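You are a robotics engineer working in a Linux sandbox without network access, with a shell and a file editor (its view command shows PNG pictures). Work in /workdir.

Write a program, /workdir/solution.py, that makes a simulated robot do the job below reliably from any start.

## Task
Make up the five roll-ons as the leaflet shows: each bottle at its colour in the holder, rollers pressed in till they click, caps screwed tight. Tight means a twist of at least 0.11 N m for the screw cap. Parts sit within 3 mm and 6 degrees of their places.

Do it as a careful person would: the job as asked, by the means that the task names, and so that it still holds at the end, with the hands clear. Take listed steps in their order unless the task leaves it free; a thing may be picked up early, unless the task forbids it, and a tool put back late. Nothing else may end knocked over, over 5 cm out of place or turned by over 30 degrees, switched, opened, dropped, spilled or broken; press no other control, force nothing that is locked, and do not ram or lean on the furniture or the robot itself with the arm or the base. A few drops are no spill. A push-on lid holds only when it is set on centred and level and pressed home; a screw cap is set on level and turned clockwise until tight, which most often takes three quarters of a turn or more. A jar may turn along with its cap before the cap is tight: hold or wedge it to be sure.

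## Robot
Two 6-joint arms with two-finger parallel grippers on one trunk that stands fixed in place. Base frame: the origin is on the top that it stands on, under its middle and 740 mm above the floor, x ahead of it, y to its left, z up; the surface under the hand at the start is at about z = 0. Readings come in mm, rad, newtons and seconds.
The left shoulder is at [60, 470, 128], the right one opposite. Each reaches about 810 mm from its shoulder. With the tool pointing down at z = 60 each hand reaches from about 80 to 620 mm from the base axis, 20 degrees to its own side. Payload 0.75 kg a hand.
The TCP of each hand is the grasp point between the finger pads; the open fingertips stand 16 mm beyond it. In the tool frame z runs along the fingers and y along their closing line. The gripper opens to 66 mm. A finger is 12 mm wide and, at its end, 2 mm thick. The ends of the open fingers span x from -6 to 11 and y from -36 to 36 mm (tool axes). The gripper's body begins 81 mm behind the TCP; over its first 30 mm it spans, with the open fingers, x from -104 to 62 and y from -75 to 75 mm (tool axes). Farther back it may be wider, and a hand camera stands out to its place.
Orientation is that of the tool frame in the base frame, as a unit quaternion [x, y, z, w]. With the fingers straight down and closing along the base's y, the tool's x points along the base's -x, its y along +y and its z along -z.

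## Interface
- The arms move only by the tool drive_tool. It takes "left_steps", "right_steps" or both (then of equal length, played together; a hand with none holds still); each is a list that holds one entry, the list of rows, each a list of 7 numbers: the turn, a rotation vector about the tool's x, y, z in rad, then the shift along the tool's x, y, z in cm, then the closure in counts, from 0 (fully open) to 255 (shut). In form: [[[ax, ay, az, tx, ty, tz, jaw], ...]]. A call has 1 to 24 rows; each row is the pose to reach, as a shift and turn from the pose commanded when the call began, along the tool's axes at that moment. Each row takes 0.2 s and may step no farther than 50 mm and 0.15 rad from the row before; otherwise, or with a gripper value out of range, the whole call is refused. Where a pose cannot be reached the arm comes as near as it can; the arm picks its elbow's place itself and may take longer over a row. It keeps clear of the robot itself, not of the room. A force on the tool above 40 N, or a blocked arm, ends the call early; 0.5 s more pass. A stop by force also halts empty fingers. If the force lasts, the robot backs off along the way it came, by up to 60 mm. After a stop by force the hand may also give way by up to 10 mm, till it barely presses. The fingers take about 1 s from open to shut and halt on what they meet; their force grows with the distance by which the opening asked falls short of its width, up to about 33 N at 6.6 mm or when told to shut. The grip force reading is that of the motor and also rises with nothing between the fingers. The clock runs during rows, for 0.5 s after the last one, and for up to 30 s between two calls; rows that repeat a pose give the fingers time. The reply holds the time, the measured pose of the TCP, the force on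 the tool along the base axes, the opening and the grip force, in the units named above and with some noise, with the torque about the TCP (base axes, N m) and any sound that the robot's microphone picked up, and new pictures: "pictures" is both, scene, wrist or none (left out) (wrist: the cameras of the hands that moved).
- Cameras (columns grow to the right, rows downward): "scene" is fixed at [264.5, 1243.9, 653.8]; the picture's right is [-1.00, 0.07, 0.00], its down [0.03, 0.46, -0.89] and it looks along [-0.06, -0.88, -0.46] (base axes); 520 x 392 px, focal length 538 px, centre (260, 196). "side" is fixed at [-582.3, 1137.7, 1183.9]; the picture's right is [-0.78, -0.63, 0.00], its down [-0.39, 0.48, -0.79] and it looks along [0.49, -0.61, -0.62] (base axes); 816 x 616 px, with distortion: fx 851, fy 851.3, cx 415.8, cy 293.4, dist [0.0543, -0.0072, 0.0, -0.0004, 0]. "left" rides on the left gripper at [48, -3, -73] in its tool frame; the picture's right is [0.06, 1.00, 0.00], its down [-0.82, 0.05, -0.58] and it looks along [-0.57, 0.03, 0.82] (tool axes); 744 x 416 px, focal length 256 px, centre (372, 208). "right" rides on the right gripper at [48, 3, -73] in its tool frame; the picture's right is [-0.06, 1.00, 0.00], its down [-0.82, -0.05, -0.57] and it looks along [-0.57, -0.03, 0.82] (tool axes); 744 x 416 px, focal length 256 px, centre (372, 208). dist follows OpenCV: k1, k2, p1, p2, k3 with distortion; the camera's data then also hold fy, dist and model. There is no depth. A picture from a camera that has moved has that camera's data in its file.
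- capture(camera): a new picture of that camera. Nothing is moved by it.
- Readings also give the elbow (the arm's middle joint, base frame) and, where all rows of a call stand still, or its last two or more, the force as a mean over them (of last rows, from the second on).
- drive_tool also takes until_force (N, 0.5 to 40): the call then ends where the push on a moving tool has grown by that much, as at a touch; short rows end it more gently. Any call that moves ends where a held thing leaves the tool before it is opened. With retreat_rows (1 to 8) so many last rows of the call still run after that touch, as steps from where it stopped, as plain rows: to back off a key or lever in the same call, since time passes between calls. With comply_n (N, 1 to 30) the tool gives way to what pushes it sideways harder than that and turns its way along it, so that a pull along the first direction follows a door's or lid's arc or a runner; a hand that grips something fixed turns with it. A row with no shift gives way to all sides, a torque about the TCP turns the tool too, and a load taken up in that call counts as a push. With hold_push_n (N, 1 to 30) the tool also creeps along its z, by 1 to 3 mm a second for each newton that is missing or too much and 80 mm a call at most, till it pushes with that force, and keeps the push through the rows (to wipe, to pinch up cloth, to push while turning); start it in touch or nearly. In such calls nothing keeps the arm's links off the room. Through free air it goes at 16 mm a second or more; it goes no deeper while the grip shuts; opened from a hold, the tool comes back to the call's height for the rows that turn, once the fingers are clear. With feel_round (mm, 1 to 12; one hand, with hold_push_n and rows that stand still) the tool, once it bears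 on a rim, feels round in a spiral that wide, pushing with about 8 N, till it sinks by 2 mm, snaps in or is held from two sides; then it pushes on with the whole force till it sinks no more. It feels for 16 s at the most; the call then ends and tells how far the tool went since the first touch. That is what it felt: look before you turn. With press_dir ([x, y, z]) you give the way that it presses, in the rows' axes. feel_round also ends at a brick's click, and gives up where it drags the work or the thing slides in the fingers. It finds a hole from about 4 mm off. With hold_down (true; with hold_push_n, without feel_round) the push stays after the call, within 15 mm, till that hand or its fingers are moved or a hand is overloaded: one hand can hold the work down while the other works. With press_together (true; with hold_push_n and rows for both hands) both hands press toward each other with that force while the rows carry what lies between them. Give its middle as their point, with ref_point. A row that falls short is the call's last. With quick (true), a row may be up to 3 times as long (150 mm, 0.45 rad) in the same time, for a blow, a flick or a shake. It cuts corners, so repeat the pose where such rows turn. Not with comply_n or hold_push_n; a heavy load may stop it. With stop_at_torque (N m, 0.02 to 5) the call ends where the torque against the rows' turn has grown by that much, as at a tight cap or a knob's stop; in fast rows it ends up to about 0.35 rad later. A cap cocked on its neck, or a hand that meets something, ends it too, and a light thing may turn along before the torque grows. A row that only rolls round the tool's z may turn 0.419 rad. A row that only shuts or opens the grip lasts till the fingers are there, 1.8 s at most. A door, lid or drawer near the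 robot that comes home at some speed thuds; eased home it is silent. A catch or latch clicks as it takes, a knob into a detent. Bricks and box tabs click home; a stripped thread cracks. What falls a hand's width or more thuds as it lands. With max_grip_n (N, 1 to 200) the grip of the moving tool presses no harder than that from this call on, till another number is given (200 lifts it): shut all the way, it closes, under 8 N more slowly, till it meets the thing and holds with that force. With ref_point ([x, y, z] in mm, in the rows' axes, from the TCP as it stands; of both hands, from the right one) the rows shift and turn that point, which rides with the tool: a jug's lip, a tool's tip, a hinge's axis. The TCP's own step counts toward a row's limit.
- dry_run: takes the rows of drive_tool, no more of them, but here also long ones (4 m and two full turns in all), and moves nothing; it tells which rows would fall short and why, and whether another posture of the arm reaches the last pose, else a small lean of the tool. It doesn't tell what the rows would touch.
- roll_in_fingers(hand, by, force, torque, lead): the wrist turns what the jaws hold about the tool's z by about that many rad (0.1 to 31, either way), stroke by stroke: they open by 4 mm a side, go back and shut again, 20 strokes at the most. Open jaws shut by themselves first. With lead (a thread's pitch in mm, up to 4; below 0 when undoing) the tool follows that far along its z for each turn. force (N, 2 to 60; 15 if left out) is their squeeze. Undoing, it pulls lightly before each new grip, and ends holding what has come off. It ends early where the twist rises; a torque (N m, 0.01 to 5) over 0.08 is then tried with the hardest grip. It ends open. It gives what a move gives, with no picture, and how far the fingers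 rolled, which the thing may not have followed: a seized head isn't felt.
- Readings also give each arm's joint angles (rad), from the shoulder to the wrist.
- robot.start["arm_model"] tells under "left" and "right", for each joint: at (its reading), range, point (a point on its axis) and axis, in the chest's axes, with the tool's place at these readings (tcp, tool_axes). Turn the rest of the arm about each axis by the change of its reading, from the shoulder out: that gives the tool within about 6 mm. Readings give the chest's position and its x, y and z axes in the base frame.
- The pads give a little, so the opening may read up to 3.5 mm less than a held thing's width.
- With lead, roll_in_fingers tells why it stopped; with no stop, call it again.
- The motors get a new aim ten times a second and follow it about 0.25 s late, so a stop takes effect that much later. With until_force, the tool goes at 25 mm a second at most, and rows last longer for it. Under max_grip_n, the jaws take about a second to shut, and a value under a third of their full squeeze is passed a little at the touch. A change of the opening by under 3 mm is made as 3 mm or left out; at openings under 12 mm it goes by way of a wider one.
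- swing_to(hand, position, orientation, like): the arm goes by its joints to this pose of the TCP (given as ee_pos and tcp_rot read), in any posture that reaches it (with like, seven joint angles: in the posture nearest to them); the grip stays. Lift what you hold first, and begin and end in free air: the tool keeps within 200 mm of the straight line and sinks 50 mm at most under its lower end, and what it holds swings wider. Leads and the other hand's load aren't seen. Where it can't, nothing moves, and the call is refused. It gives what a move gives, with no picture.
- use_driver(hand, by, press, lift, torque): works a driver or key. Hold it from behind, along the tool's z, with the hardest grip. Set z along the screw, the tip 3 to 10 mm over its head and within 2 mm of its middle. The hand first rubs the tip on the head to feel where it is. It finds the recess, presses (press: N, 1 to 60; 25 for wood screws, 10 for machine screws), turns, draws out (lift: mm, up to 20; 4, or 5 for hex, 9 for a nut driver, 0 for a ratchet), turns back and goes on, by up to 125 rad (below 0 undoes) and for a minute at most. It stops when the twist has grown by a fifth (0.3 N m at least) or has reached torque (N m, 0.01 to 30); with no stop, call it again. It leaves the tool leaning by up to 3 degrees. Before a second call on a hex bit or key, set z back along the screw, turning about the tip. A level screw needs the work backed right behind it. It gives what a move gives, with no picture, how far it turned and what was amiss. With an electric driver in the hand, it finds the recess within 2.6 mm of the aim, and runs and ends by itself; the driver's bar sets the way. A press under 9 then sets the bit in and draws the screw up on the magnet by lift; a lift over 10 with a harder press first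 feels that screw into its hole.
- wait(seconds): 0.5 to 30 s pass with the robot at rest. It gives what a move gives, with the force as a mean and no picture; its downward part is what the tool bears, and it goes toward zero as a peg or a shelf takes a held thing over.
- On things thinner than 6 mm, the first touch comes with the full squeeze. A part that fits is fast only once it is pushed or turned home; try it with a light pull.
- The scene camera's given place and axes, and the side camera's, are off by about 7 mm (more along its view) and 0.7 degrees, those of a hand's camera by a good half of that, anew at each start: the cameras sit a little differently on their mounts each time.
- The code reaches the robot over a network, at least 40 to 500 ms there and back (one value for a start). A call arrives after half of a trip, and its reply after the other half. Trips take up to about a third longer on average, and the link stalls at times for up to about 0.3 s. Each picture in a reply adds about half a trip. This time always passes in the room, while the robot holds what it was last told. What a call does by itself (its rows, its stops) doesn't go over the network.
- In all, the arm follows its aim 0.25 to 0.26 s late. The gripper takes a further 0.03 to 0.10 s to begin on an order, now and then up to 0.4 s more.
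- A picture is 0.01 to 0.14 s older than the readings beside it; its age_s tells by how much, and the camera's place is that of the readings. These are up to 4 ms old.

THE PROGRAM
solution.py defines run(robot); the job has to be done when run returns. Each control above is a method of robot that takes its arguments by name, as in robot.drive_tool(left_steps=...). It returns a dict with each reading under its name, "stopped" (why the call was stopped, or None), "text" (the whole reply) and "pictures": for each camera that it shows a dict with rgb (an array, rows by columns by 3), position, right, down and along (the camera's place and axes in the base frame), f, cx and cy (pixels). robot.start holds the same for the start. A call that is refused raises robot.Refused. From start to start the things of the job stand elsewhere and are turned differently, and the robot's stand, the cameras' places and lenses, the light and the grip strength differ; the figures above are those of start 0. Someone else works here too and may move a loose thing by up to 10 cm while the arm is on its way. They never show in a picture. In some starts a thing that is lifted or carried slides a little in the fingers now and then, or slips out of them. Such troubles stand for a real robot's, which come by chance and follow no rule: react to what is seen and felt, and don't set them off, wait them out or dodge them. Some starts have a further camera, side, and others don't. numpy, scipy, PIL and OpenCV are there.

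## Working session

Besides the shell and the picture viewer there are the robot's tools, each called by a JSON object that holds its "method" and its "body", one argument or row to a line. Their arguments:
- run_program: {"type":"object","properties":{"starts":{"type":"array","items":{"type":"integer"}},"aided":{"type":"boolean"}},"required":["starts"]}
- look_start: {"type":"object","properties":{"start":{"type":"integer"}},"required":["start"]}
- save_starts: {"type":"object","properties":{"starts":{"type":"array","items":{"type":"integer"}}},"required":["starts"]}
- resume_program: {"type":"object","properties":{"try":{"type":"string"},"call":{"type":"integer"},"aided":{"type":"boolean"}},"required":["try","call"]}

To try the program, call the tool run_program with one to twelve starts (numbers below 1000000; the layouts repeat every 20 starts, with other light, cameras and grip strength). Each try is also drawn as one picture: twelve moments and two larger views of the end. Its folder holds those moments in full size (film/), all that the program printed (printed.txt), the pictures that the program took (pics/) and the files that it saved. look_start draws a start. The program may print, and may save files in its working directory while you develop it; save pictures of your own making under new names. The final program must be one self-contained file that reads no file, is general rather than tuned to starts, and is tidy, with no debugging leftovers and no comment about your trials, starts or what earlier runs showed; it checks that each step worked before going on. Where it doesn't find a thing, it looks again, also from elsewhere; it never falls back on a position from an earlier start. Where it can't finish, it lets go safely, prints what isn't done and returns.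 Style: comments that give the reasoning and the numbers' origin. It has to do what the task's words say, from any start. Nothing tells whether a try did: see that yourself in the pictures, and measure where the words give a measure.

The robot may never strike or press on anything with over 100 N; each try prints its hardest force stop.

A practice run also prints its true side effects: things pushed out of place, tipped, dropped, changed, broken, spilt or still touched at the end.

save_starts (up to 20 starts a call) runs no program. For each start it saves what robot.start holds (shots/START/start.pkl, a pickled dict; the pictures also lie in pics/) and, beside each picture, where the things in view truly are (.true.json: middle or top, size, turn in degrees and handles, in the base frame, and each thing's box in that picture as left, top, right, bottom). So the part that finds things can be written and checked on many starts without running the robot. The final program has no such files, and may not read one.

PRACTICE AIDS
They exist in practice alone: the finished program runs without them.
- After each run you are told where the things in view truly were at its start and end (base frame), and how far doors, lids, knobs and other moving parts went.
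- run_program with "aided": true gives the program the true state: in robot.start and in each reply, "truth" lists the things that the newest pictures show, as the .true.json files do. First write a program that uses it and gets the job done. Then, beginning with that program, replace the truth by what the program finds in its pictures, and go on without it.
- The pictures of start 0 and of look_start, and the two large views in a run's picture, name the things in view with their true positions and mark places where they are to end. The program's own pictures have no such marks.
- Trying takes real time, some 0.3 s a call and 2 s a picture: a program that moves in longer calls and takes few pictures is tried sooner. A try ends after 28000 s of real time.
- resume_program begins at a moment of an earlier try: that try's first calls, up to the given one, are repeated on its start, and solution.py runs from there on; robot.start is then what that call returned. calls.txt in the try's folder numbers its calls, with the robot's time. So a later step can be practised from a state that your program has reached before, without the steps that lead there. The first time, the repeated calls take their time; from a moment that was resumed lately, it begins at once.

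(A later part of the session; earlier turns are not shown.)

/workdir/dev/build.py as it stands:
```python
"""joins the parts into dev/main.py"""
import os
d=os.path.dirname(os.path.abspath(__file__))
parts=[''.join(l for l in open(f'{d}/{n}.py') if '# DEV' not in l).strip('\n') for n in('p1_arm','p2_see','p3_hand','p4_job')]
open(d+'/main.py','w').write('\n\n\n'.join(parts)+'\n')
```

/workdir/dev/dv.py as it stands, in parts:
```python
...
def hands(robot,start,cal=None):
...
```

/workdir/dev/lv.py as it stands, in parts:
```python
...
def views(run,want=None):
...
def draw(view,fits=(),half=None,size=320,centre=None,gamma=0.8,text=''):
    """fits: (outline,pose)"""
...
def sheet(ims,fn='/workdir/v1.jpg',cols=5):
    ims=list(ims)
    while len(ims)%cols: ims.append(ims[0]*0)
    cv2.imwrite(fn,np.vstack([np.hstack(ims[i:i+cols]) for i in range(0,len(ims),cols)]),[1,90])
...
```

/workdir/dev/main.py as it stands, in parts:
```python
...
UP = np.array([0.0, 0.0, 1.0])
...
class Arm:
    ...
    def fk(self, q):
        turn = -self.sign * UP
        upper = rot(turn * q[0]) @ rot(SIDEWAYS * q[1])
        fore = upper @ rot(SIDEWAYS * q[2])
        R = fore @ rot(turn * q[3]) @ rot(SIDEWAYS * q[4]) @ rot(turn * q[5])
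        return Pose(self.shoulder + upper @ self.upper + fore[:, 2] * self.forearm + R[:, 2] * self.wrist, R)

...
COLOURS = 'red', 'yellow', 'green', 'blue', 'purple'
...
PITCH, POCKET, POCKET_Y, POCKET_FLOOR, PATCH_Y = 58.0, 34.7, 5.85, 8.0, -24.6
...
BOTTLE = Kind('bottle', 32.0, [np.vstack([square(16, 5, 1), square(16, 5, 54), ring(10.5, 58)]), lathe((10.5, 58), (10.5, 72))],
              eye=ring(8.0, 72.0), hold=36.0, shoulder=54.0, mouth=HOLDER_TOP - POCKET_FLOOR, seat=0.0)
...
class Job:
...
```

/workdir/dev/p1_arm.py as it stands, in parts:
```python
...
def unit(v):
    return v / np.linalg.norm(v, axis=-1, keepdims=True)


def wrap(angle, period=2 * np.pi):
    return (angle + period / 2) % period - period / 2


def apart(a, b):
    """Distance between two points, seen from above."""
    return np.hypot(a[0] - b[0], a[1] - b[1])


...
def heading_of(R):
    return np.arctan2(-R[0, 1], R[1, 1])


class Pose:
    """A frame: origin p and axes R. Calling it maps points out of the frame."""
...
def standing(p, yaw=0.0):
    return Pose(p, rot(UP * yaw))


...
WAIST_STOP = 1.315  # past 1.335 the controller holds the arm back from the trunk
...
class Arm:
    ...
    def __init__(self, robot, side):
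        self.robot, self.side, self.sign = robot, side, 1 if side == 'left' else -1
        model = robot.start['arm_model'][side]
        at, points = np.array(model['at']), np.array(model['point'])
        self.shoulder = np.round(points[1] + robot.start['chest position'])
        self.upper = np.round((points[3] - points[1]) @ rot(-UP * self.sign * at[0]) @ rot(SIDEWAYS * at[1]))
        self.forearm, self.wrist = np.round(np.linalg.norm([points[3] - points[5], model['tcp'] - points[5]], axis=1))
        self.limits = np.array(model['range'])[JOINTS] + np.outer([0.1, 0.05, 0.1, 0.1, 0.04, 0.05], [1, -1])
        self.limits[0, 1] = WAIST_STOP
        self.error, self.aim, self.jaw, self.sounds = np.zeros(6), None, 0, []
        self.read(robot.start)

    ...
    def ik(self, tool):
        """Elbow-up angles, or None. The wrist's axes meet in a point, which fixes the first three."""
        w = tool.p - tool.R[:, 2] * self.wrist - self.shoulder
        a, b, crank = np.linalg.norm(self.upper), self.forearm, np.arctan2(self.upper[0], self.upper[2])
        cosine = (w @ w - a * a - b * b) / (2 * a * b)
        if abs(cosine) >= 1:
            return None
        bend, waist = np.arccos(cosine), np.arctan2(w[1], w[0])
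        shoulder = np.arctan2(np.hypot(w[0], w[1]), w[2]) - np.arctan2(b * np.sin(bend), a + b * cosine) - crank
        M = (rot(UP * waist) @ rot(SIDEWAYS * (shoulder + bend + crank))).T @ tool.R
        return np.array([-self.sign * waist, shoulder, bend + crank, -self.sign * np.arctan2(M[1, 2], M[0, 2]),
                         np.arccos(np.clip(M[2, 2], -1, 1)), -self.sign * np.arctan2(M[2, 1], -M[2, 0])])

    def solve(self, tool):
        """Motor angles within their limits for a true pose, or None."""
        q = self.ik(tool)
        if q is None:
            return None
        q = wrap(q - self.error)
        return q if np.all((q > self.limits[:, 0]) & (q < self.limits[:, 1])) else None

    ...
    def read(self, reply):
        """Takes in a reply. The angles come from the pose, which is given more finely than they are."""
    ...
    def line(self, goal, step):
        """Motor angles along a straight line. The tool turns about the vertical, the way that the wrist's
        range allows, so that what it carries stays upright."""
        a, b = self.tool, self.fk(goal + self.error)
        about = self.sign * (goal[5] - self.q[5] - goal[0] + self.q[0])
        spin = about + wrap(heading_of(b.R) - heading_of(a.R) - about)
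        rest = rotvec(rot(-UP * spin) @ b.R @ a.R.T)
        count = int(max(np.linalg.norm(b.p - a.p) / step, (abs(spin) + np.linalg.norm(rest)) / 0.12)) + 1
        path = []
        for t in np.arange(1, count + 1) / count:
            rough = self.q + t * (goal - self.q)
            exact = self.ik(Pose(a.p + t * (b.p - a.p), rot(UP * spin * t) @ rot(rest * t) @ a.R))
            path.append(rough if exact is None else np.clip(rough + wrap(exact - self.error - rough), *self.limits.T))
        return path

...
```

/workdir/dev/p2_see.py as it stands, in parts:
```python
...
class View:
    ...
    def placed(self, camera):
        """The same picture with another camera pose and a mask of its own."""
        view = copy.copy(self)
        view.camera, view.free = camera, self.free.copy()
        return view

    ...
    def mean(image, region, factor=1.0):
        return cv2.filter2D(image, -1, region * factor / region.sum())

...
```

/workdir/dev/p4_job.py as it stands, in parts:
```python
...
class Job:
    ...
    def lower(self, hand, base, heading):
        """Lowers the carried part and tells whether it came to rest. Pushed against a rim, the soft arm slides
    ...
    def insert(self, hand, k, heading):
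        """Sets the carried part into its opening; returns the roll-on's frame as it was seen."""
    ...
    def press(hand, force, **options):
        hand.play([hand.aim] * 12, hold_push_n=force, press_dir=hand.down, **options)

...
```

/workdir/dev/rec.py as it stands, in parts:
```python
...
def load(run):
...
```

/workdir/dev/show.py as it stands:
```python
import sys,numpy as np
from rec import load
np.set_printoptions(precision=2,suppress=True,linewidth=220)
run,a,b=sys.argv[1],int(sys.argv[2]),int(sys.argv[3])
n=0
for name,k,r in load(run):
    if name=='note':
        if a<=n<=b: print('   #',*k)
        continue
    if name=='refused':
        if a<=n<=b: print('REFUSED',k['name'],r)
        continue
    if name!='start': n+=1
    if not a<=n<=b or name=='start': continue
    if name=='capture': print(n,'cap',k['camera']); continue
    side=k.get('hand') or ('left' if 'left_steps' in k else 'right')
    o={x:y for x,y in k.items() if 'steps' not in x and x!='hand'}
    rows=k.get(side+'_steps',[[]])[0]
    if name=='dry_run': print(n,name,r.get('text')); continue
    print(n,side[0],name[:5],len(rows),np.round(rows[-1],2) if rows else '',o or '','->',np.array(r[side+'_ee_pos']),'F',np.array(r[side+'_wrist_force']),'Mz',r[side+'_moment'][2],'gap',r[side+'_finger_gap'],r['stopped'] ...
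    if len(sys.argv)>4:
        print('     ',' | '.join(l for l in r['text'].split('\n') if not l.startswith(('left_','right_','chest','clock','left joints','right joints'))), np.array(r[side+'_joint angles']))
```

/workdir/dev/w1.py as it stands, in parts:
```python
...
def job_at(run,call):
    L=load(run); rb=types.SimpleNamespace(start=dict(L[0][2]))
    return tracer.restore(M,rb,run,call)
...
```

```bash
cd /workdir/dev; python show.py 027_start52 266 304 | cut -c1-260; cat > y1.py <<'E'
from lv import *
V=views('027_start52',[272,279,281,298,320])
ims=[]
for n,v in V.items():
    own=v.placed(v.mount)
    ims.append(draw(own,[(BOTTLE.edges,v.held)],size=480,half=190,centre=(372,208),text=str(n)))
sheet(ims,cols=3)
E
python y1.py
```

```text
266 l drive 1 [  0.01   0.01  -0.    -0.07  -0.07  -0.69 255.  ]  -> [361.8  65.6  81.9] F [ 0.7 -3.  -1.2] Mz -0.01 gap 30.8  
267 cap left
   # view 267 left 30.8 (array([359.23,  59.93,  82.48]), array([[ 0.3 , -0.95, -0.01],
       [-0.95, -0.3 ,  0.02],
       [-0.02,  0.  , -1.  ]])) (array([ 47.7 ,  -1.74, -73.66]), array([[ 0.06, -0.82, -0.58],
       [ 1.  ,  0.05,  0.04],
       [-0.  , -0.58,  0.82]])) bottle (array([-0.73,  0.15, 46.13]), array([[-1.  , -0.  , -0.01],
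       [-0.  ,  1.  ,  0.  ],
       [ 0.01,  0.  , -1.  ]]))
268 l drive 1 [  0.     0.01   0.01   0.04   0.55  -0.03 255.  ]  -> [360.8  66.8  77.1] F [ 3.3 -3.4 -0.7] Mz -0.06 gap 30.8  
269 l drive 1 [ -0.     0.01   0.01   0.12   0.03  -0.64 255.  ]  -> [359.3  68.3  78.6] F [ 1.5 -1.3 -2.5] Mz 0.02 gap 30.8  
270 l drive 1 [  0.     0.01   0.     0.21  -0.06  -0.36 255.  ]  -> [359.4  65.9  82.4] F [ 0.   0.5 -2.9] Mz 0.02 gap 30.8  
271 l drive 1 [  0.    -0.    -0.01  -0.19  -0.54   0.03 255.  ]  -> [360.7  66.4  83. ] F [ 0.5 -0.5 -2.8] Mz 0.07 gap 30.8  
272 cap left
   # view 272 left 30.8 (array([358.13,  60.74,  83.6 ]), array([[ 0.3 , -0.95, -0.01],
       [-0.95, -0.3 ,  0.01],
       [-0.01,  0.  , -1.  ]])) (array([ 47.7 ,  -1.74, -73.66]), array([[ 0.06, -0.82, -0.58],
       [ 1.  ,  0.05,  0.04],
       [-0.  , -0.58,  0.82]])) bottle (array([-0.66,  0.14, 46.09]), array([[-1.  ,  0.  , -0.01],
       [ 0.  ,  1.  ,  0.  ],
       [ 0.01,  0.  , -1.  ]]))
273 l drive 4 [ -0.01  -0.02   0.01  -0.09   0.54   2.44 255.  ] {'until_force': 12} -> [361.3  66.4  75.4] F [ 2.  -3.   8.4] Mz -0.02 gap 30.8  
274 l drive 1 [ -0.01  -0.01  -0.01  -0.05  -0.41  -0.47 255.  ]  -> [359.1  67.7  75.1] F [-5.3  5.9 -0.4] Mz 0.03 gap 30.8  
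275 l drive 1 [  0.     0.    -0.01   0.13  -0.14  -0.34 255.  ]  -> [360.5  66.5  78.7] F [-4.7  5.2 -0.8] Mz -0.05 gap 30.8  
276 l drive 12 [  0.   0.   0.   0.   0.   0. 255.] {'hold_push_n': 12, 'press_dir': [0.018749239443249664, -0.0016462484542046731, 0.9998228622542722], 'feel_round': 5} -> [363.3  62.1  75.3] F [-10.7   8.8   6.6] Mz 0.02 gap 30.8  
277 l drive 1 [ -0.    -0.    -0.    -0.02   0.    -0.55 255.  ]  -> [363.5  61.8  75.4] F [-7.7  3.6  2.5] Mz 0.0 gap 30.8  
278 l drive 4 [  0.01   0.     0.02  -0.72   0.43 -10.09 255.  ]  -> [367.1  70.4 158.6] F [ 0.5  0.  -3.3] Mz 0.04 gap 30.8  
279 cap left
   # view 279 left 30.8 (array([364.57,  64.7 , 159.08]), array([[ 0.33, -0.94, -0.01],
       [-0.94, -0.33,  0.04],
       [-0.04, -0.  , -1.  ]])) (array([ 47.7 ,  -1.74, -73.66]), array([[ 0.06, -0.82, -0.58],
       [ 1.  ,  0.05,  0.04],
       [-0.  , -0.58,  0.82]])) bottle (array([-0.64,  0.08, 44.22]), array([[-1., -0., -0.],
       [-0.,  1., -0.],
       [ 0., -0., -1.]]))
280 l drive 5 [ -0.01   0.01   0.03   0.36   0.83   7.27 255.  ]  -> [364.8  67.  101.7] F [ 2.7 -2.1 -0.2] Mz 0.06 gap 30.8  
281 cap left
   # view 281 left 30.8 (array([362.22,  61.32, 102.33]), array([[ 0.3 , -0.95,  0.01],
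       [-0.95, -0.3 , -0.  ],
       [ 0.  , -0.01, -1.  ]])) (array([ 47.7 ,  -1.74, -73.66]), array([[ 0.06, -0.82, -0.58],
       [ 1.  ,  0.05,  0.04],
       [-0.  , -0.58,  0.82]])) bottle (array([-0.38, -0.16, 44.05]), array([[-1.  ,  0.  , -0.01],
       [-0.  ,  1.  ,  0.  ],
       [ 0.01,  0.  , -1.  ]]))
282 l drive 2 [ -0.01  -0.01  -0.    -0.11   0.46   2.19 255.  ]  -> [360.4  67.5  84.3] F [ 1.1 -1.1  1. ] Mz -0.02 gap 30.8  
283 l drive 1 [ -0.    -0.    -0.01   0.18  -0.04   0.28 255.  ]  -> [358.9  67.7  77.1] F [-3.   4.4 -0.8] Mz -0.05 gap 30.8  
284 l drive 1 [  0.01   0.02  -0.01   0.1   -0.15  -0.94 255.  ]  -> [359.4  67.8  78.1] F [-2.   3.2 -2.6] Mz -0.02 gap 30.8  
285 l drive 1 [  0.     0.     0.01  -0.15   0.02   0.1  255.  ]  -> [360.6  66.6  78.4] F [ 2.8 -4.7 -1.2] Mz 0.02 gap 30.8  
286 l drive 1 [ -0.    -0.     0.    -0.1    0.02  -0.13 255.  ]  -> [360.6  66.5  78.4] F [ 4.  -6.2 -1. ] Mz 0.0 gap 30.8  
287 l drive 1 [ -0.     0.01  -0.01   0.06  -0.41  -0.46 255.  ]  -> [359.4  68.1  79.1] F [-1.8  1.  -3.8] Mz 0.02 gap 30.8  
288 cap left
   # view 288 left 30.8 (array([356.84,  62.45,  79.68]), array([[ 0.3 , -0.95, -0.01],
       [-0.95, -0.3 ,  0.01],
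       [-0.02,  0.  , -1.  ]])) (array([ 47.7 ,  -1.74, -73.66]), array([[ 0.06, -0.82, -0.58],
       [ 1.  ,  0.05,  0.04],
       [-0.  , -0.58,  0.82]])) bottle (array([ 0.24, -0.02, 46.52]), array([[-1.  ,  0.  ,  0.01],
       [ 0.  ,  1.  ,  0.  ],
       [-0.01,  0.  , -1.  ]]))
289 l drive 1 [ -0.     0.02   0.    -0.14   0.05  -0.13 255.  ]  -> [360.1  66.6  83.4] F [ 5.7 -6.4 -0.9] Mz 0.03 gap 30.8  
290 l drive 1 [ -0.    -0.    -0.    -0.15  -0.     0.11 255.  ]  -> [359.2  67.5  81.9] F [ 2.7 -5.2 -2.1] Mz 0.0 gap 30.8  
291 l drive 1 [ -0.    -0.01  -0.     0.06  -0.1    0.45 255.  ]  -> [359.8  69.9  82.3] F [-4.1  3.5 -2.5] Mz 0.0 gap 30.8  
292 l drive 1 [  0.01   0.     0.01   0.3    0.32  -0.   255.  ]  -> [360.9  69.1  84.6] F [-4.5  6.3 -2.1] Mz -0.01 gap 30.8  
293 l drive 1 [ -0.    -0.     0.01   0.09   0.19   0.23 255.  ]  -> [362.1  66.   85. ] F [ 0.6 -0.2  0.3] Mz 0.04 gap 30.8  
294 l drive 1 [ -0.    -0.02   0.01  -0.43   0.18   0.45 255.  ]  -> [359.6  67.   83.9] F [ 0.5 -0.9  1.6] Mz 0.04 gap 30.8  
295 cap left
   # view 295 left 30.8 (array([357.05,  61.37,  84.59]), array([[ 0.3 , -0.95,  0.  ],
       [-0.95, -0.3 , -0.01],
       [ 0.01,  0.  , -1.  ]])) (array([ 47.7 ,  -1.74, -73.66]), array([[ 0.06, -0.82, -0.58],
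       [ 1.  ,  0.05,  0.04],
       [-0.  , -0.58,  0.82]])) bottle (array([-0.05, -0.05, 44.  ]), array([[-1.  , -0.  , -0.01],
       [-0.  ,  1.  ,  0.  ],
       [ 0.01,  0.  , -1.  ]]))
296 l drive 1 [  0.    -0.01  -0.01   0.35  -0.22  -0.06 255.  ]  -> [358.9  68.3  78.8] F [-4.3  6.8 -1.7] Mz -0.05 gap 30.8  
297 l drive 1 [  0.01   0.    -0.     0.2   -0.11  -0.23 255.  ]  -> [360.7  66.9  81.3] F [-4.6  6.6 -1. ] Mz -0.07 gap 30.8  
298 cap left
   # view 298 left 30.8 (array([358.14,  61.24,  81.9 ]), array([[ 0.3 , -0.95, -0.01],
       [-0.95, -0.3 ,  0.01],
       [-0.01,  0.  , -1.  ]])) (array([ 47.7 ,  -1.74, -73.66]), array([[ 0.06, -0.82, -0.58],
       [ 1.  ,  0.05,  0.04],
       [-0.  , -0.58,  0.82]])) bottle (array([-0.08, -0.04, 43.89]), array([[-1., -0., -0.],
       [-0.,  1.,  0.],
       [ 0.,  0., -1.]]))
299 l drive 4 [  0.    -0.    -0.    -0.14   0.15   1.82 255.  ] {'until_force': 12} -> [360.5  66.2  75.1] F [-3.4  5.9 -0.6] Mz -0.03 gap 30.8 stopped in row 4 (left hand): the force on the tool changed by as much as was asked; the commanded pose now lies on
300 l drive 1 [  0.     0.02  -0.01  -0.26  -0.38  -1.09 255.  ]  -> [359.5  67.3  76.6] F [ 2.4 -2.5 -1.2] Mz -0.01 gap 30.8  
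301 l drive 1 [  0.     0.01  -0.    -0.01  -0.01  -0.15 255.  ]  -> [361.   65.8  80.1] F [ 3.2 -5.6 -0.8] Mz 0.01 gap 30.8  
302 l drive 1 [ -0.    -0.01  -0.    -0.19   0.09   0.2  255.  ]  -> [359.9  67.2  78.2] F [ 4.3 -6.2  0.5] Mz 0.03 gap 30.8  
303 l drive 12 [  0.   0.   0.   0.   0.   0. 255.] {'hold_push_n': 12, 'press_dir': [-0.0033151589076421705, 0.0018166070458653716, 0.9999928548046019], 'feel_round': 5} -> [361.1  64.6  73.5] F [ 3.9  1.2 11.1] Mz -0.07 gap 30.8  
304 l drive 1 [ -0.    -0.     0.     0.    -0.03  -0.92 255.  ]  -> [359.5  64.2  73.4] F [ 1.5  3.5 -1. ] Mz -0.02 gap 30.8  
```

View /workdir/v1.jpg

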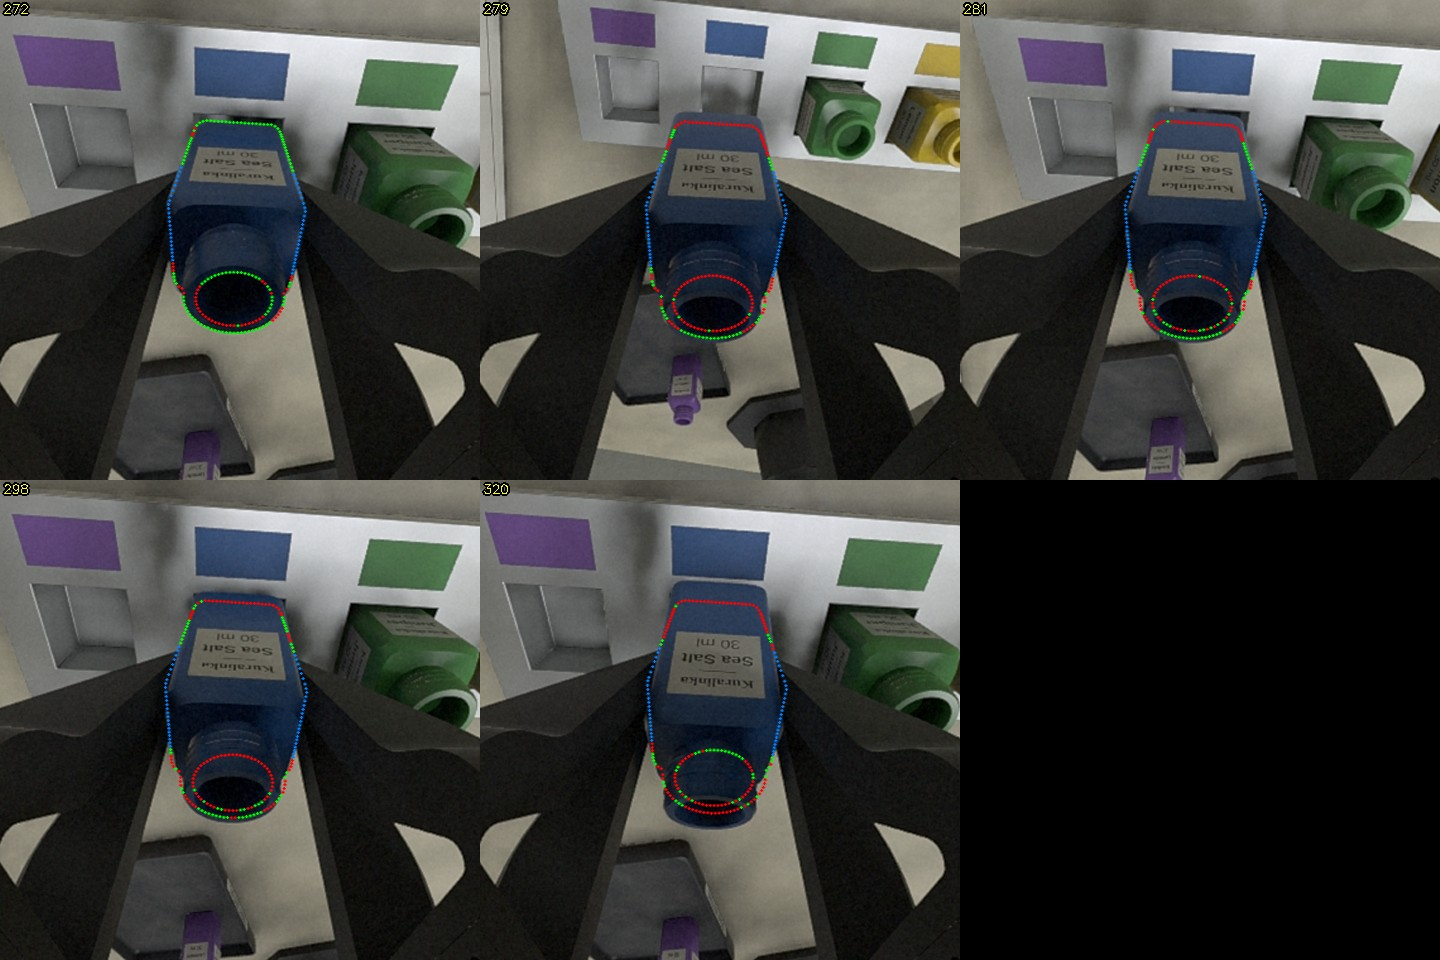

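```bash
cd /workdir/dev; cat > y2.py <<'E'
import glob,re,sys,collections
C=collections.Counter()
for d in sorted(glob.glob(f'/workdir/runs/{sys.argv[1]}*')):
    L=open(d+'/trace.txt').read().split('\n'); kind=None; pressed=False; buf=[]
    for l in L:
        m=re.match(r' *(\d+) +add\((\w+),(\d)',l)
        if m: kind,k=m.group(2),m.group(3)
        if 'offer ->' in l: buf=[]
        elif 'lower(' in l:
            pressed=any('press(' in b for b in buf); st=any('~' in b and 'until' in b for b in buf)
            ok='True' in l
            C[kind,pressed,ok]+=1
            if pressed or not ok: print(d[-7:],kind,k,'stop' if st else '    ',re.sub(r'lower\(.*?\) ->','',l.strip())[:130])
        else: buf.append(l)
for k in sorted(C): print(k,C[k])
E
python y2.py 027
```

```text
start46 bottle 1      122   True foot [ 1.4  1.4 -1.2] <279.7 83.4 53.5 y173> F[ 0.4 -2.7  4.9] gap30.9 stopped in row 12 (left hand): it sank and bears
start46 bottle 3      214   True foot [ 1.2  1.7 -1. ] <266.4 -30.9 53.8 y173> F[ 1.6 -4.   4.5] gap30.9 stopped in row 12 (left hand): it sank and bear
start49 bottle 1      98   True foot [-0. -1. -1.] <235.7 67.5 54.5 y-96> F[-0.1  1.1  3.6] gap30.7 stopped in row 12 (left hand): it sank and bears aga
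start49 bottle 2      132   False foot [12.8 -8.5 23.8] <305.4 52.6 78.0 y-95> F[ 3.1 -3.2  9.4] gap30.7
start49 bottle 2      149   False foot [15.4 -9.3 23.7] <307.8 51.7 78.1 y-95> F[ 0.9 -2.3 12.1] gap30.7
start49 bottle 2      172   True foot [ 0.8 -1.4 -0.4] <294.1 61.5 53.8 y-95> F[1.8 0.1 4.4] gap30.7 stopped in row 12 (left hand): it sank and bears ag
start49 bottle 3 stop 221   True foot [0.5 0.5 0. ] <353.1 56.9 57.1 y-95> F[-6.2 -5.5 10.9] gap30.7
start49 bottle 4 stop 263   True foot [ 0.8 -0.1 -0.8] <408.9 52.4 56.9 y-95> F[ 2.9 -4.3  2.7] gap30.7 stopped in row 12 (left hand): it sank and bears
start50 roller 4      518   True foot [-4.3 -2.3 62.7] <211.2 24.5 102.0 y145> F[1.3 4.2 4.8] gap17.6 stopped in row 12 (right hand): it sank and bears 
start51 bottle 1      119   True foot [-1.   0.9 -0.7] <289.3 27.6 56.6 y52> F[ 2.1 -3.4  5.2] gap30.7 stopped in row 12 (left hand): it sank and bears 
start52 bottle 0      81   True foot [-0.1 -2.1 -1.2] <192.3 8.3 53.9 y108> F[-0.9  1.7  2.7] gap30.8 stopped in row 12 (left hand): it sank and bears a
start52 bottle 1 stop 132   False foot [  1.1 -10.7  21.7] <250.5 18.0 78.8 y108> F[-2.4  7.1  9.9] gap30.8
start52 bottle 1 stop 153   False foot [  2.1 -15.   18.3] <253.0 15.3 79.1 y107> F[-7.1  3.   8.6] gap30.8
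start52 bottle 1      201   True foot [ 1.  -0.5 -1.2] <248.4 25.1 55.5 y108> F[-0.4  2.5  3. ] gap30.8 stopped in row 12 (left hand): it sank and bears
start52 bottle 3      276   False foot [ 0.9 -5.3 21.4] <360.7 56.4 75.9 y-71> F[-10.7   8.8   6.6] gap30.8
start52 bottle 3 stop 303   False foot [ 1.4 -3.8 22.2] <358.5 59.0 74.2 y-70> F[ 3.9  1.2 11.1] gap30.8
start52 bottle 3 stop 325   False foot [-1.  -7.6 20.7] <358.2 55.4 74.6 y-71> F[ 6.6 -6.1  7.1] gap30.8
start52 roller 0 stop 513   True foot [-0.1 -4.7 65.8] <193.4 4.8 102.7 y108> F[ 0.  -0.3 10.8] gap17.5
start52 roller 1      561   True foot [ 2.   5.9 60.9] <248.6 29.1 102.3 y-70> F[-1.3  4.3 11.6] gap17.5
start53 bottle 1 stop 168   True foot [ 0.5 -0.2 -1.6] <218.5 11.8 60.4 y-54> F[-3.9  9.9 10.4] gap30.9
start54 bottle 1      91   True foot [ 0.1 -1.3 -0.5] <208.0 66.8 58.9 y121> F[-3.8 -3.8  7. ] gap30.8
start54 bottle 2      153   True foot [ 0.4 -2.  -1.1] <257.5 96.7 55.0 y121> F[-3.6 -4.6  7.3] gap30.8
start55 bottle 2      162   False foot [-4.2  2.6 21.8] <200.4 82.0 77.9 y54> F[ 9.   0.8 10.1] gap30.8
start55 bottle 2 stop 189   True foot [-0.7  0.9 -0.9] <201.3 84.3 55.0 y51> F[-3.7 -2.7  7.2] gap30.8
start55 bottle 4 stop 269   True foot [ 0.2 -1.  -0.3] <113.7 160.5 53.0 y50> F[-5.   4.3  9. ] gap30.8
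start55 roller 0      313   True foot [-0.4  0.6 63. ] <286.7 8.1 100.4 y-129> F[ 3.   6.1 11.7] gap17.4
start55 roller 3 stop 474   True foot [-3.8  0.9 62.5] <157.1 119.1 99.0 y20> F[-1.3 -0.2 -0.2] gap17.5 stopped in row 12 (left hand): it sank and bears
start56 bottle 0      63   True foot [-1.7  1.2  0.1] <380.1 77.7 57.2 y77> F[ 3.5 -2.9  4.1] gap31.0 stopped in row 12 (left hand): it sank and bears a
start56 bottle 3 stop 218   True foot [-0.   2.3 -1.9] <208.6 117.1 59.4 y79> F[ 6.9 -5.   4.4] gap31.0
start56 cap 1      790   True foot [-1.   0.2 66.7] <322.2 91.7 103.2 y77> F[ 4.9 -5.7  6.4] gap27.0
start57 bottle 3      204   True foot [ 1.   0.2 -0.5] <265.9 57.4 54.5 y-166> F[ 1.2 -4.1  3.6] gap30.8 stopped in row 12 (left hand): it sank and bear
('bottle', False, True) 42
('bottle', True, False) 8
('bottle', True, True) 17
('cap', False, True) 44
('cap', True, True) 1
('roller', False, True) 43
('roller', True, True) 5
```

```bash
cd /workdir/dev; cat x1.py; cat x2.py; cat rec.py; cat show.py
```

```text
"""dataset of grip sequences"""
from lv import *
import re,pickle,sys
from rec import load
out=[]
num=r'(\S+) (\S+) (\S+) y(-?\d+)'
for run in sys.argv[2:]:
    L=open(f'/workdir/runs/{run}/trace.txt').read().split('\n'); seqs=[]; cur=None
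    for l in L:
        m=re.search(r'close_on\((.),(\w+),<'+num+r' s.*held <(\S+) (\S+) (\S+)',l)
        if m: cur=dict(run=run,n=int(l[:4]),kind=m[2],seen=np.array(m.groups()[2:6],float),gripped=np.array(m.groups()[6:9],float),looks=[]); seqs.append(cur)
        m=re.search(r'see_base\((\w+),(\d),<'+num+'.*-> <'+num,l)
        if m and cur: cur['looks'].append((int(l[:4]),int(m[2]),np.array(m.groups()[6:],float)))
    seqs=[s for s in seqs if s['looks']]
    pics={}; last=None; tools={}
    for name,k,r in load(run):
        if name=='capture': last=r
        if name=='note' and k[0]=='view': pics[k[1]]=(k,last['pictures'][k[2]],last.get('truth'))
    for s in seqs:
        s['open']=pics[max(n for n in pics if n<s['n'])]; s['looks']=[(pics[n],k,b) for n,k,b in s['looks']][1:]; s['holder']=holder_of(run)
    out+=seqs
pickle.dump(out,open(sys.argv[1],'wb')); print(len(out))
from lv import *
import pickle,sys
S=pickle.load(open('seq.pkl','rb'))
def mk(rec):
    (_,n,side,gap,tool,mount,kind,held),pic,truth=rec
    tool,mount=Pose(*tool),Pose(*mount); v=View(unpack(pic),tool*mount)
    for hull in FINGER_HULLS:
        for sign in(1,-1): v.hide(tool((hull+SIDEWAYS*gap/2)*[1,sign,1]))
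    v.rgb=unpack(pic)['rgb']; v.tool,v.mount,v.truth,v.held,v.n=tool,mount,truth,held and Pose(*held),n
    return v
def multi(view,outline,prior,sigma,widths,r):
    return best_of(fit(view,outline,prior,sigma,widths,Pose(prior.p+d,prior.R)) for d in [0*UP,*(ring(r,0,4) if r else [])])
def evaluate(kind,zo,hs,zb,r=0):
    E=[]; sup=[]
    for s in S:
        if s['kind']!=kind.name: continue
        o=mk(s['open']); z=s['seen'][2]
        foot=(RACK if z>6 else 0) if kind is ROLLER else (TRAY if z>2 else 0)
        kk=kind
        if kind is ROLLER and foot: kk=copy.copy(ROLLER); kk.solids=ROLLER.solids[1:]
        p=multi(o,kk.edges,standing([*s['seen'][:2],foot],np.radians(s['seen'][3])),[3,3,zo,.003,.003,.1 if kind is BOTTLE else 1e-3],(5,3,2),r)
        G=Pose(s['gripped']+o.tool.R.T@(p.p-s['seen'][:3])*[1,0,1],o.tool.R.T@standing([0,0,0],heading_of(o.tool.R)).R)
        for rec,k,b in s['looks'][-1:]:
            v=mk(rec)
            if abs(v.held.p[2]-G.p[2])>8: continue
            h=multi(v.placed(v.mount),kind.edges,G,hs,(5,3,2),r*0.7); P=v.tool*h
            for solid in kind.solids: v.hide(P(solid))
            pocket=s['holder']*Pose([(k-2)*PITCH,POCKET_Y,POCKET_FLOOR])
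            if kind is BOTTLE:
                off=s['holder'].inverse()*pocket; B=fit_holder(v,standing(b[:3],np.radians(b[3]))*off.inverse(),height=zb)*off
                th=[t for t in v.truth if 'holder' in t['name']]
                if not th: continue
                tb=(standing([*th[0]['centre'][:2],0],s['holder'].yaw)*off).p
                tr=[t for t in v.truth if t['name'].startswith(COLOURS[k])]
            else:
                B=fit(v,stack_outline(KINDS.index(kind)),standing([*b[:2],8],np.radians(b[3])),[2,2,zb,.005,.005,.05],(5,3,2))
                tb=[t for t in v.truth if t['name'].startswith(COLOURS[k])]
                if not tb: continue
                tb=np.array([*tb[0]['centre'][:2],8.])
                tr=[t for t in v.truth if kind.name in t['name'] and 'holder' not in t['name'] and apart(t['centre'],P.p)<10 and abs(t['foot_top_z'][0]-P.p[2])<9]
            if not tr: continue
            d=np.array([*tr[0]['centre'][:2],tr[0]['foot_top_z'][0]])-tb
            E.append(rot(UP*heading_of(v.tool.R)).T@(P.p-B.p-d)); sup.append(h.support)
    E=np.array(E); np.set_printoptions(precision=2)
    print(kind.name,zo,hs,zb,r,len(E),'mean',E.mean(0),'std',E.std(0),'max',abs(E).max(0),'sup',np.percentile(sup,[0,50]),flush=True)
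    return E
if __name__=='__main__':
  for kind in KINDS:
    evaluate(kind,1.5,[1,.5,1.5,.01,.02,.005],1)
    evaluate(kind,1.5,[.7,.3,1,.005,.007,.005],1,1.5)
    evaluate(kind,.2,[.7,.3,1,.005,.007,.005],1,1.5)
    evaluate(kind,.2,[.5,.3,.2,.005,.007,.005],1,1.5)
    evaluate(kind,.2,[.5,.3,.2,.005,.007,.005],.2,1.5)
"""dev: records every call and reply"""
import pickle,cv2,numpy as np,copy,time
def pack(r):
    r=dict(r)
    if 'pictures' in r:
        r['pictures']={c:{**p,'rgb':cv2.imencode('.png',p['rgb'])[1]} for c,p in r['pictures'].items()}
    return r
def unpack(p):
    p=dict(p)
    if p['rgb'].ndim<3: p['rgb']=cv2.imdecode(p['rgb'],1)
    return p
class Rec:
    def __init__(s,robot):
        s._r=robot; s.start=robot.start; s.Refused=robot.Refused; s.f=open('log.pkl','wb'); s.n=0; s.truth=None
        pickle.dump(('start',{},pack(robot.start)),s.f)
    def note(s,*a): pickle.dump(('note',a,None),s.f); s.f.flush()
    def __getattr__(s,name):
        fn=getattr(s._r,name)
        def call(**k):
            try: r=fn(**k)
            except s.Refused as e:
                pickle.dump(('refused',dict(k,name=name),str(e)),s.f); s.f.flush(); raise
            s.n+=1
            if name=='capture': s.truth=r.get('truth')
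            pickle.dump((name,k,pack(r)),s.f); s.f.flush()
            return r
        return call
def load(run):
    import glob
    if not run.endswith('.pkl'): run=glob.glob(f'/workdir/runs/{run}*')[0]+'/log.pkl'
    L=[]
    with open(run,'rb') as f:
        while True:
            try: L.append(pickle.load(f))
            except (EOFError,pickle.UnpicklingError): return L
import sys,numpy as np
from rec import load
np.set_printoptions(precision=2,suppress=True,linewidth=220)
run,a,b=sys.argv[1],int(sys.argv[2]),int(sys.argv[3])
n=0
for name,k,r in load(run):
    if name=='note':
        if a<=n<=b: print('   #',*k)
        continue
    if name=='refused':
        if a<=n<=b: print('REFUSED',k['name'],r)
        continue
    if name!='start': n+=1
    if not a<=n<=b or name=='start': continue
    if name=='capture': print(n,'cap',k['camera']); continue
    side=k.get('hand') or ('left' if 'left_steps' in k else 'right')
    o={x:y for x,y in k.items() if 'steps' not in x and x!='hand'}
    rows=k.get(side+'_steps',[[]])[0]
    if name=='dry_run': print(n,name,r.get('text')); continue
    print(n,side[0],name[:5],len(rows),np.round(rows[-1],2) if rows else '',o or '','->',np.array(r[side+'_ee_pos']),'F',np.array(r[side+'_wrist_force']),'Mz',r[side+'_moment'][2],'gap',r[side+'_finger_gap'],r['stopped'] or '', r.get('sound',''))
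    if len(sys.argv)>4:
        print('     ',' | '.join(l for l in r['text'].split('\n') if not l.startswith(('left_','right_','chest','clock','left joints','right joints'))), np.array(r[side+'_joint angles']))
```

```bash
cd /workdir/dev; cat > y3.py <<'E'
"""first stage of lower: true miss before, drift during"""
from lv import *
import re,pickle,sys,types,os
from rec import load
out=[]
for d in sorted(glob.glob(f'/workdir/runs/{sys.argv[1]}*')):
    run=os.path.basename(d); T=open(d+'/trace.txt').read().split('\n'); L=load(run)
    calls=[None]+[(n,k,r) for n,k,r in L if n not in('note','start','refused')]
    notes={k[1]:k for n,k,r in L if n=='note' and k[0]=='view'}
    st=[k[2] for n,k,r in L if n=='note' and k[0]=='state'][-1]
    rb=types.SimpleNamespace(start=dict(L[0][2])); j=M.Job(rb); H=Pose(*st['holder'])
    for h,(e,p,R,jaw) in zip(j.hands,st['hands']): h.error=e
    for i,l in enumerate(T):
        m=re.match(r' *(\d+) +add\((\w+),(\d)',l)
        if m: kind,k=m.group(2),int(m.group(3))
        m=re.match(r' *(\d+) +offer -> \[<(\S+) (\S+) (\S+) y(-?\d+)> (\S+)\]',l)
        if not m: continue
        n=int(m[1]); base=np.array(m.groups()[1:4],float)
        if n not in notes: continue
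        _,_,side,gap,tool,mount,kd,held=notes[n]; h=j.hands[side=='right']; tool,held=Pose(*tool),Pose(*held)
        res=[x for x in T[i:i+12] if 'lower(' in x]
        if not res: continue
        pressed=any('press(' in x for x in T[i:T.index(res[0],i)])
        qs=[]
        for c in range(n-2,n+3):
            h.read(calls[c][2]); qs.append(h.q.copy())
        P=[h.fk(q+h.error)*held for q in qs]
        rad=np.r_[unit(tool.p[:2]-h.shoulder[:2]),0]; B=np.array([rad,np.cross(UP,rad)*h.sign,UP])
        truth=calls[n][2].get('truth') or []; th=[t for t in truth if 'holder' in t['name']]; tb=[t for t in truth if t['name'].startswith(COLOURS[k])]
        tm=None
        if kind=='bottle' and th and tb:
            ty=H.yaw+wrap(np.radians(th[0]['yaw'])-H.yaw,np.pi/2)
            pk=standing([*th[0]['centre'][:2],0],ty)([(k-2)*PITCH,POCKET_Y,0])
            tm=np.r_[(B@(np.array(tb[0]['centre'])-pk))[:2],tb[0]['foot_top_z'][0]-32,(tb[0]['yaw']-th[0]['yaw']+45)%90-45,tb[0]['tilt']]
        out.append(dict(run=run,n=n,kind=kind,side=side,pressed=pressed,ok='True' in res[0],miss=B@(P[2].p-base),drift=B@(P[3].p-P[2].p),dq_before=qs[1]-qs[0],dq=qs[3]-qs[2],tm=tm,reach=apart(tool.p,h.shoulder),lean=np.arcsin(held.R[0,2]),tilt=(tool*held).tilt,tilt2=P[3].tilt,yaw2=wrap(P[3].yaw-P[2].yaw),F=B@np.array(calls[n+1][2][side+'_wrist_force']),head=wrap(heading_of(tool.R)-np.arctan2(rad[1],rad[0]))))
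pickle.dump(out,open('low.pkl','wb'))
E
python y3.py 027; cat > y4.py <<'E'
import pickle,numpy as np
np.set_printoptions(precision=1,suppress=True,linewidth=220,sign=' ')
D=pickle.load(open('low.pkl','rb'))
for p in(True,False):
  for d in D:
    if d['kind']=='bottle' and d['pressed']==p: print(d['run'][-2:],d['n'],'P' if p else '-','ok' if d['ok'] else 'NO','r%.0f l%.2f h%4.0f'%(d['reach'],d['lean'],np.degrees(d['head'])),'see',d['miss'][:2],'true',d['tm'],'drift',d['drift'])
for kind in('roller','cap'):
    X=np.array([d['drift'] for d in D if d['kind']==kind and not d['pressed']]); print(kind,len(X),X.mean(0),X.std(0))
E
python y4.py
```

```text
Traceback (most recent call last):
  File "/workdir/dev/y3.py", line 26, in <module>
    h.read(calls[c][2]); qs.append(h.q.copy())
    ~~~~~~^^^^^^^^^^^^^
  File "/workdir/dev/main.py", line 167, in read
    told = Pose(reply[self.side + '_ee_pos'], Rotation.from_quat(reply[self.side + '_tcp_rot']).as_matrix())
                ~~~~~^^^^^^^^^^^^^^^^^^^^^^^
KeyError: 'left_ee_pos'
Traceback (most recent call last):
  File "/workdir/dev/y4.py", line 3, in <module>
    D=pickle.load(open('low.pkl','rb'))
                  ~~~~^^^^^^^^^^^^^^^^
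FileNotFoundError: [Errno 2] No such file or directory: 'low.pkl'
```

```bash
cd /workdir/dev; python - <<'E'
s=open('p1_arm.py').read()
s=s.replace('''        self.limits[0, 1] = WAIST_STOP
''','''        self.crank = np.arctan2(self.upper[0], self.upper[2])  # the elbow's angle at full stretch
        self.limits[0, 1], self.limits[2, 0] = WAIST_STOP, self.crank + 0.05
''')
s=s.replace('''        """Elbow-up angles, or None. The wrist's axes meet in a point, which fixes the first three."""
        w = tool.p - tool.R[:, 2] * self.wrist - self.shoulder
        a, b, crank = np.linalg.norm(self.upper), self.forearm, np.arctan2(self.upper[0], self.upper[2])
        cosine = (w @ w - a * a - b * b) / (2 * a * b)
        if abs(cosine) >= 1:
            return None
''','''        """Elbow-up angles; out of reach, those of the stretched arm. The wrist's axes meet in a point, which
        fixes the first three."""
        w = tool.p - tool.R[:, 2] * self.wrist - self.shoulder
        a, b, crank = np.linalg.norm(self.upper), self.forearm, self.crank
        cosine = np.clip((w @ w - a * a - b * b) / (2 * a * b), -1, 1)
''')
s=s.replace('''        q = self.ik(tool)
        if q is None:
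            return None
        q = wrap(q - self.error)
''','''        q = wrap(self.ik(tool) - self.error)
''')
s=s.replace('''            path.append(rough if exact is None else np.clip(rough + wrap(exact - self.error - rough), *self.limits.T))''',
'''            path.append(np.clip(rough + wrap(exact - self.error - rough), *self.limits.T))''')
open('p1_arm.py','w').write(s)
E
python build.py; python show.py 027_start49 345 352 v| cut -c1-330;  python show.py 027_start51 329 333 v| cut -c1-330; python show.py 027_start53 276 280 v| cut -c1-330; python - <<'E'
import sys; sys.path.insert(0,'/workdir/dev')
from w1 import *
j=job_at('027_start49',350); print(j.left.limits, j.left.crank, j.left.error, j.right.error, j.left.upper, j.left.forearm)
E
```

```text
345 r drive 1 [  0.02  -0.01   0.01  -0.25  -0.34  -0.66 128.  ]  -> [ 284.  -394.6   36.6] F [ 1.1  0.5 -2.9] Mz 0.07 gap 33.1  
       [ 0.34 -0.16  0.    2.45 -0.02  0.85 -1.22]
346 r drive 1 [  0.    -0.     0.    -0.19  -0.12  -0.24 128.  ]  -> [ 284.8 -393.    38.1] F [-0.1 -0.8 -2.2] Mz 0.08 gap 33.1  
       [ 0.34 -0.16  0.    2.44 -0.02  0.86 -1.22]
347 cap right
   # view 347 right 33.1 (array([ 283.86, -390.52,   39.19]), array([[-0., -1., -0.],
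       [-1.,  0., -0.],
       [ 0.,  0., -1.]])) (array([ 50.22,   4.74, -78.37]), array([[-0.06, -0.82, -0.57],
       [ 1.  , -0.04, -0.04],
       [ 0.01, -0.57,  0.82]])) None (array([-0.39, -0.09, 28.03]), array([[-1.,  0.,  0.],
       [ 0.,  1.,  0.],
       [-0.,  0., -1.]]))
348 r drive 2 [  0.   0.   0.   0.   0.   0. 255.]  -> [ 284.4 -392.6   38.5] F [ 0.7 -0.6 -0.7] Mz 0.04 gap 17.4  
       [ 0.34 -0.16  0.    2.44 -0.02  0.86 -1.22]
349 r drive 5 [ -0.     0.     0.01   0.25  -0.11 -13.6  255.  ]  -> [ 280.9 -392.6  171.6] F [ 1.1  0.4 -2.7] Mz 0.03 gap 17.4  
       [ 0.35 -0.4   0.    2.16 -0.02  1.38 -1.2 ]
350 r drive 16 [  0.03  -0.1    0.09 -46.16   5.24  -0.73 255.  ]  -> [241.3  69.2 175.9] F [ 0.1 -3.3 -0.6] Mz 0.07 gap 17.4  
       [ 1.26  0.93  0.    0.25 -0.04  1.89 -0.23]
329 cap right
   # view 329 right 32.9 (array([ 323.25, -223.38,   40.15]), array([[-0., -1.,  0.],
       [-1.,  0., -0.],
       [ 0., -0., -1.]])) (array([ 46.4 ,   3.65, -79.08]), array([[-0.06, -0.82, -0.57],
       [ 1.  , -0.05, -0.04],
       [ 0.  , -0.57,  0.82]])) None (array([-0.97,  0.04, 30.79]), array([[-1., -0.,  0.],
       [-0.,  1.,  0.],
       [-0.,  0., -1.]]))
330 r drive 2 [  0.   0.   0.   0.   0.   0. 255.]  -> [ 330.7 -214.9   38. ] F [-0.4 -0.5  0.4] Mz -0.03 gap 17.4  
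       [ 0.78  0.2   0.    1.99 -0.04  0.9  -0.78]
331 r drive 5 [  0.01   0.01   0.02  -0.1   -1.02 -13.48 255.  ]  -> [ 330.2 -216.2  170.6] F [ 0.2  0.9 -2.8] Mz -0.07 gap 17.4  
       [ 0.78  0.02  0.    1.74 -0.05  1.33 -0.77]
332 r drive 22 [  0.1   -0.04  -2.46 -29.08   9.21   0.06 255.  ]  -> [244.8  75.7 174.8] F [-0.5 -4.7  0.3] Mz -0.08 gap 17.4  
       [ 1.26  0.93  0.    0.25 -0.06  1.85 -2.76]
276 r drive 22 [  0.56  -0.17  -2.24 -21.47   5.7  -10.82   0.  ]  -> [ 231.9 -227.8  197.9] F [1.4 4.1 0.5] Mz -0.07 gap 65.9  
       [ 0.92 -0.17  0.    1.86  0.05  1.5   0.18]
277 r drive 8 [ 0.06 -0.09 -0.84  4.35 -8.17 -0.44  0.  ]  -> [ 255.2 -320.7  203.3] F [2.8 2.3 1.5] Mz -0.02 gap 65.9  
       [ 0.63 -0.41  0.    2.06  0.02  1.44 -0.94]
278 l drive 22 [  0.1   -0.02  -2.47 -30.16   3.6    1.6  255.  ]  -> [304.9  40.7 182.3] F [-3.5  6.3 -3.5] Mz -0.07 gap 30.9  
       [1.05 0.45 0.   1.09 0.   1.54 1.99]
279 l drive 6 [  0.07   0.    -0.69   5.86  -5.74   1.53 255.  ]  -> [318.2 -43.5 171.2] F [-1.7  4.6 -0.9] Mz -0.1 gap 30.9  
       [ 1.12  0.92  0.    0.28 -0.06  1.84  2.73]
[[-3.   1.3]
 [-1.8  1.2]
 [ 0.2  3. ]
 [-3.   3. ]
 [-1.8  2.2]
 [-3.   3. ]] 0.19739555984988075 [ 0.  -0.   0.  -0.   0.   0.1] [-0.  0. -0.  0.  0. -0.] [ 60.  -0. 300.] 300.0
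```

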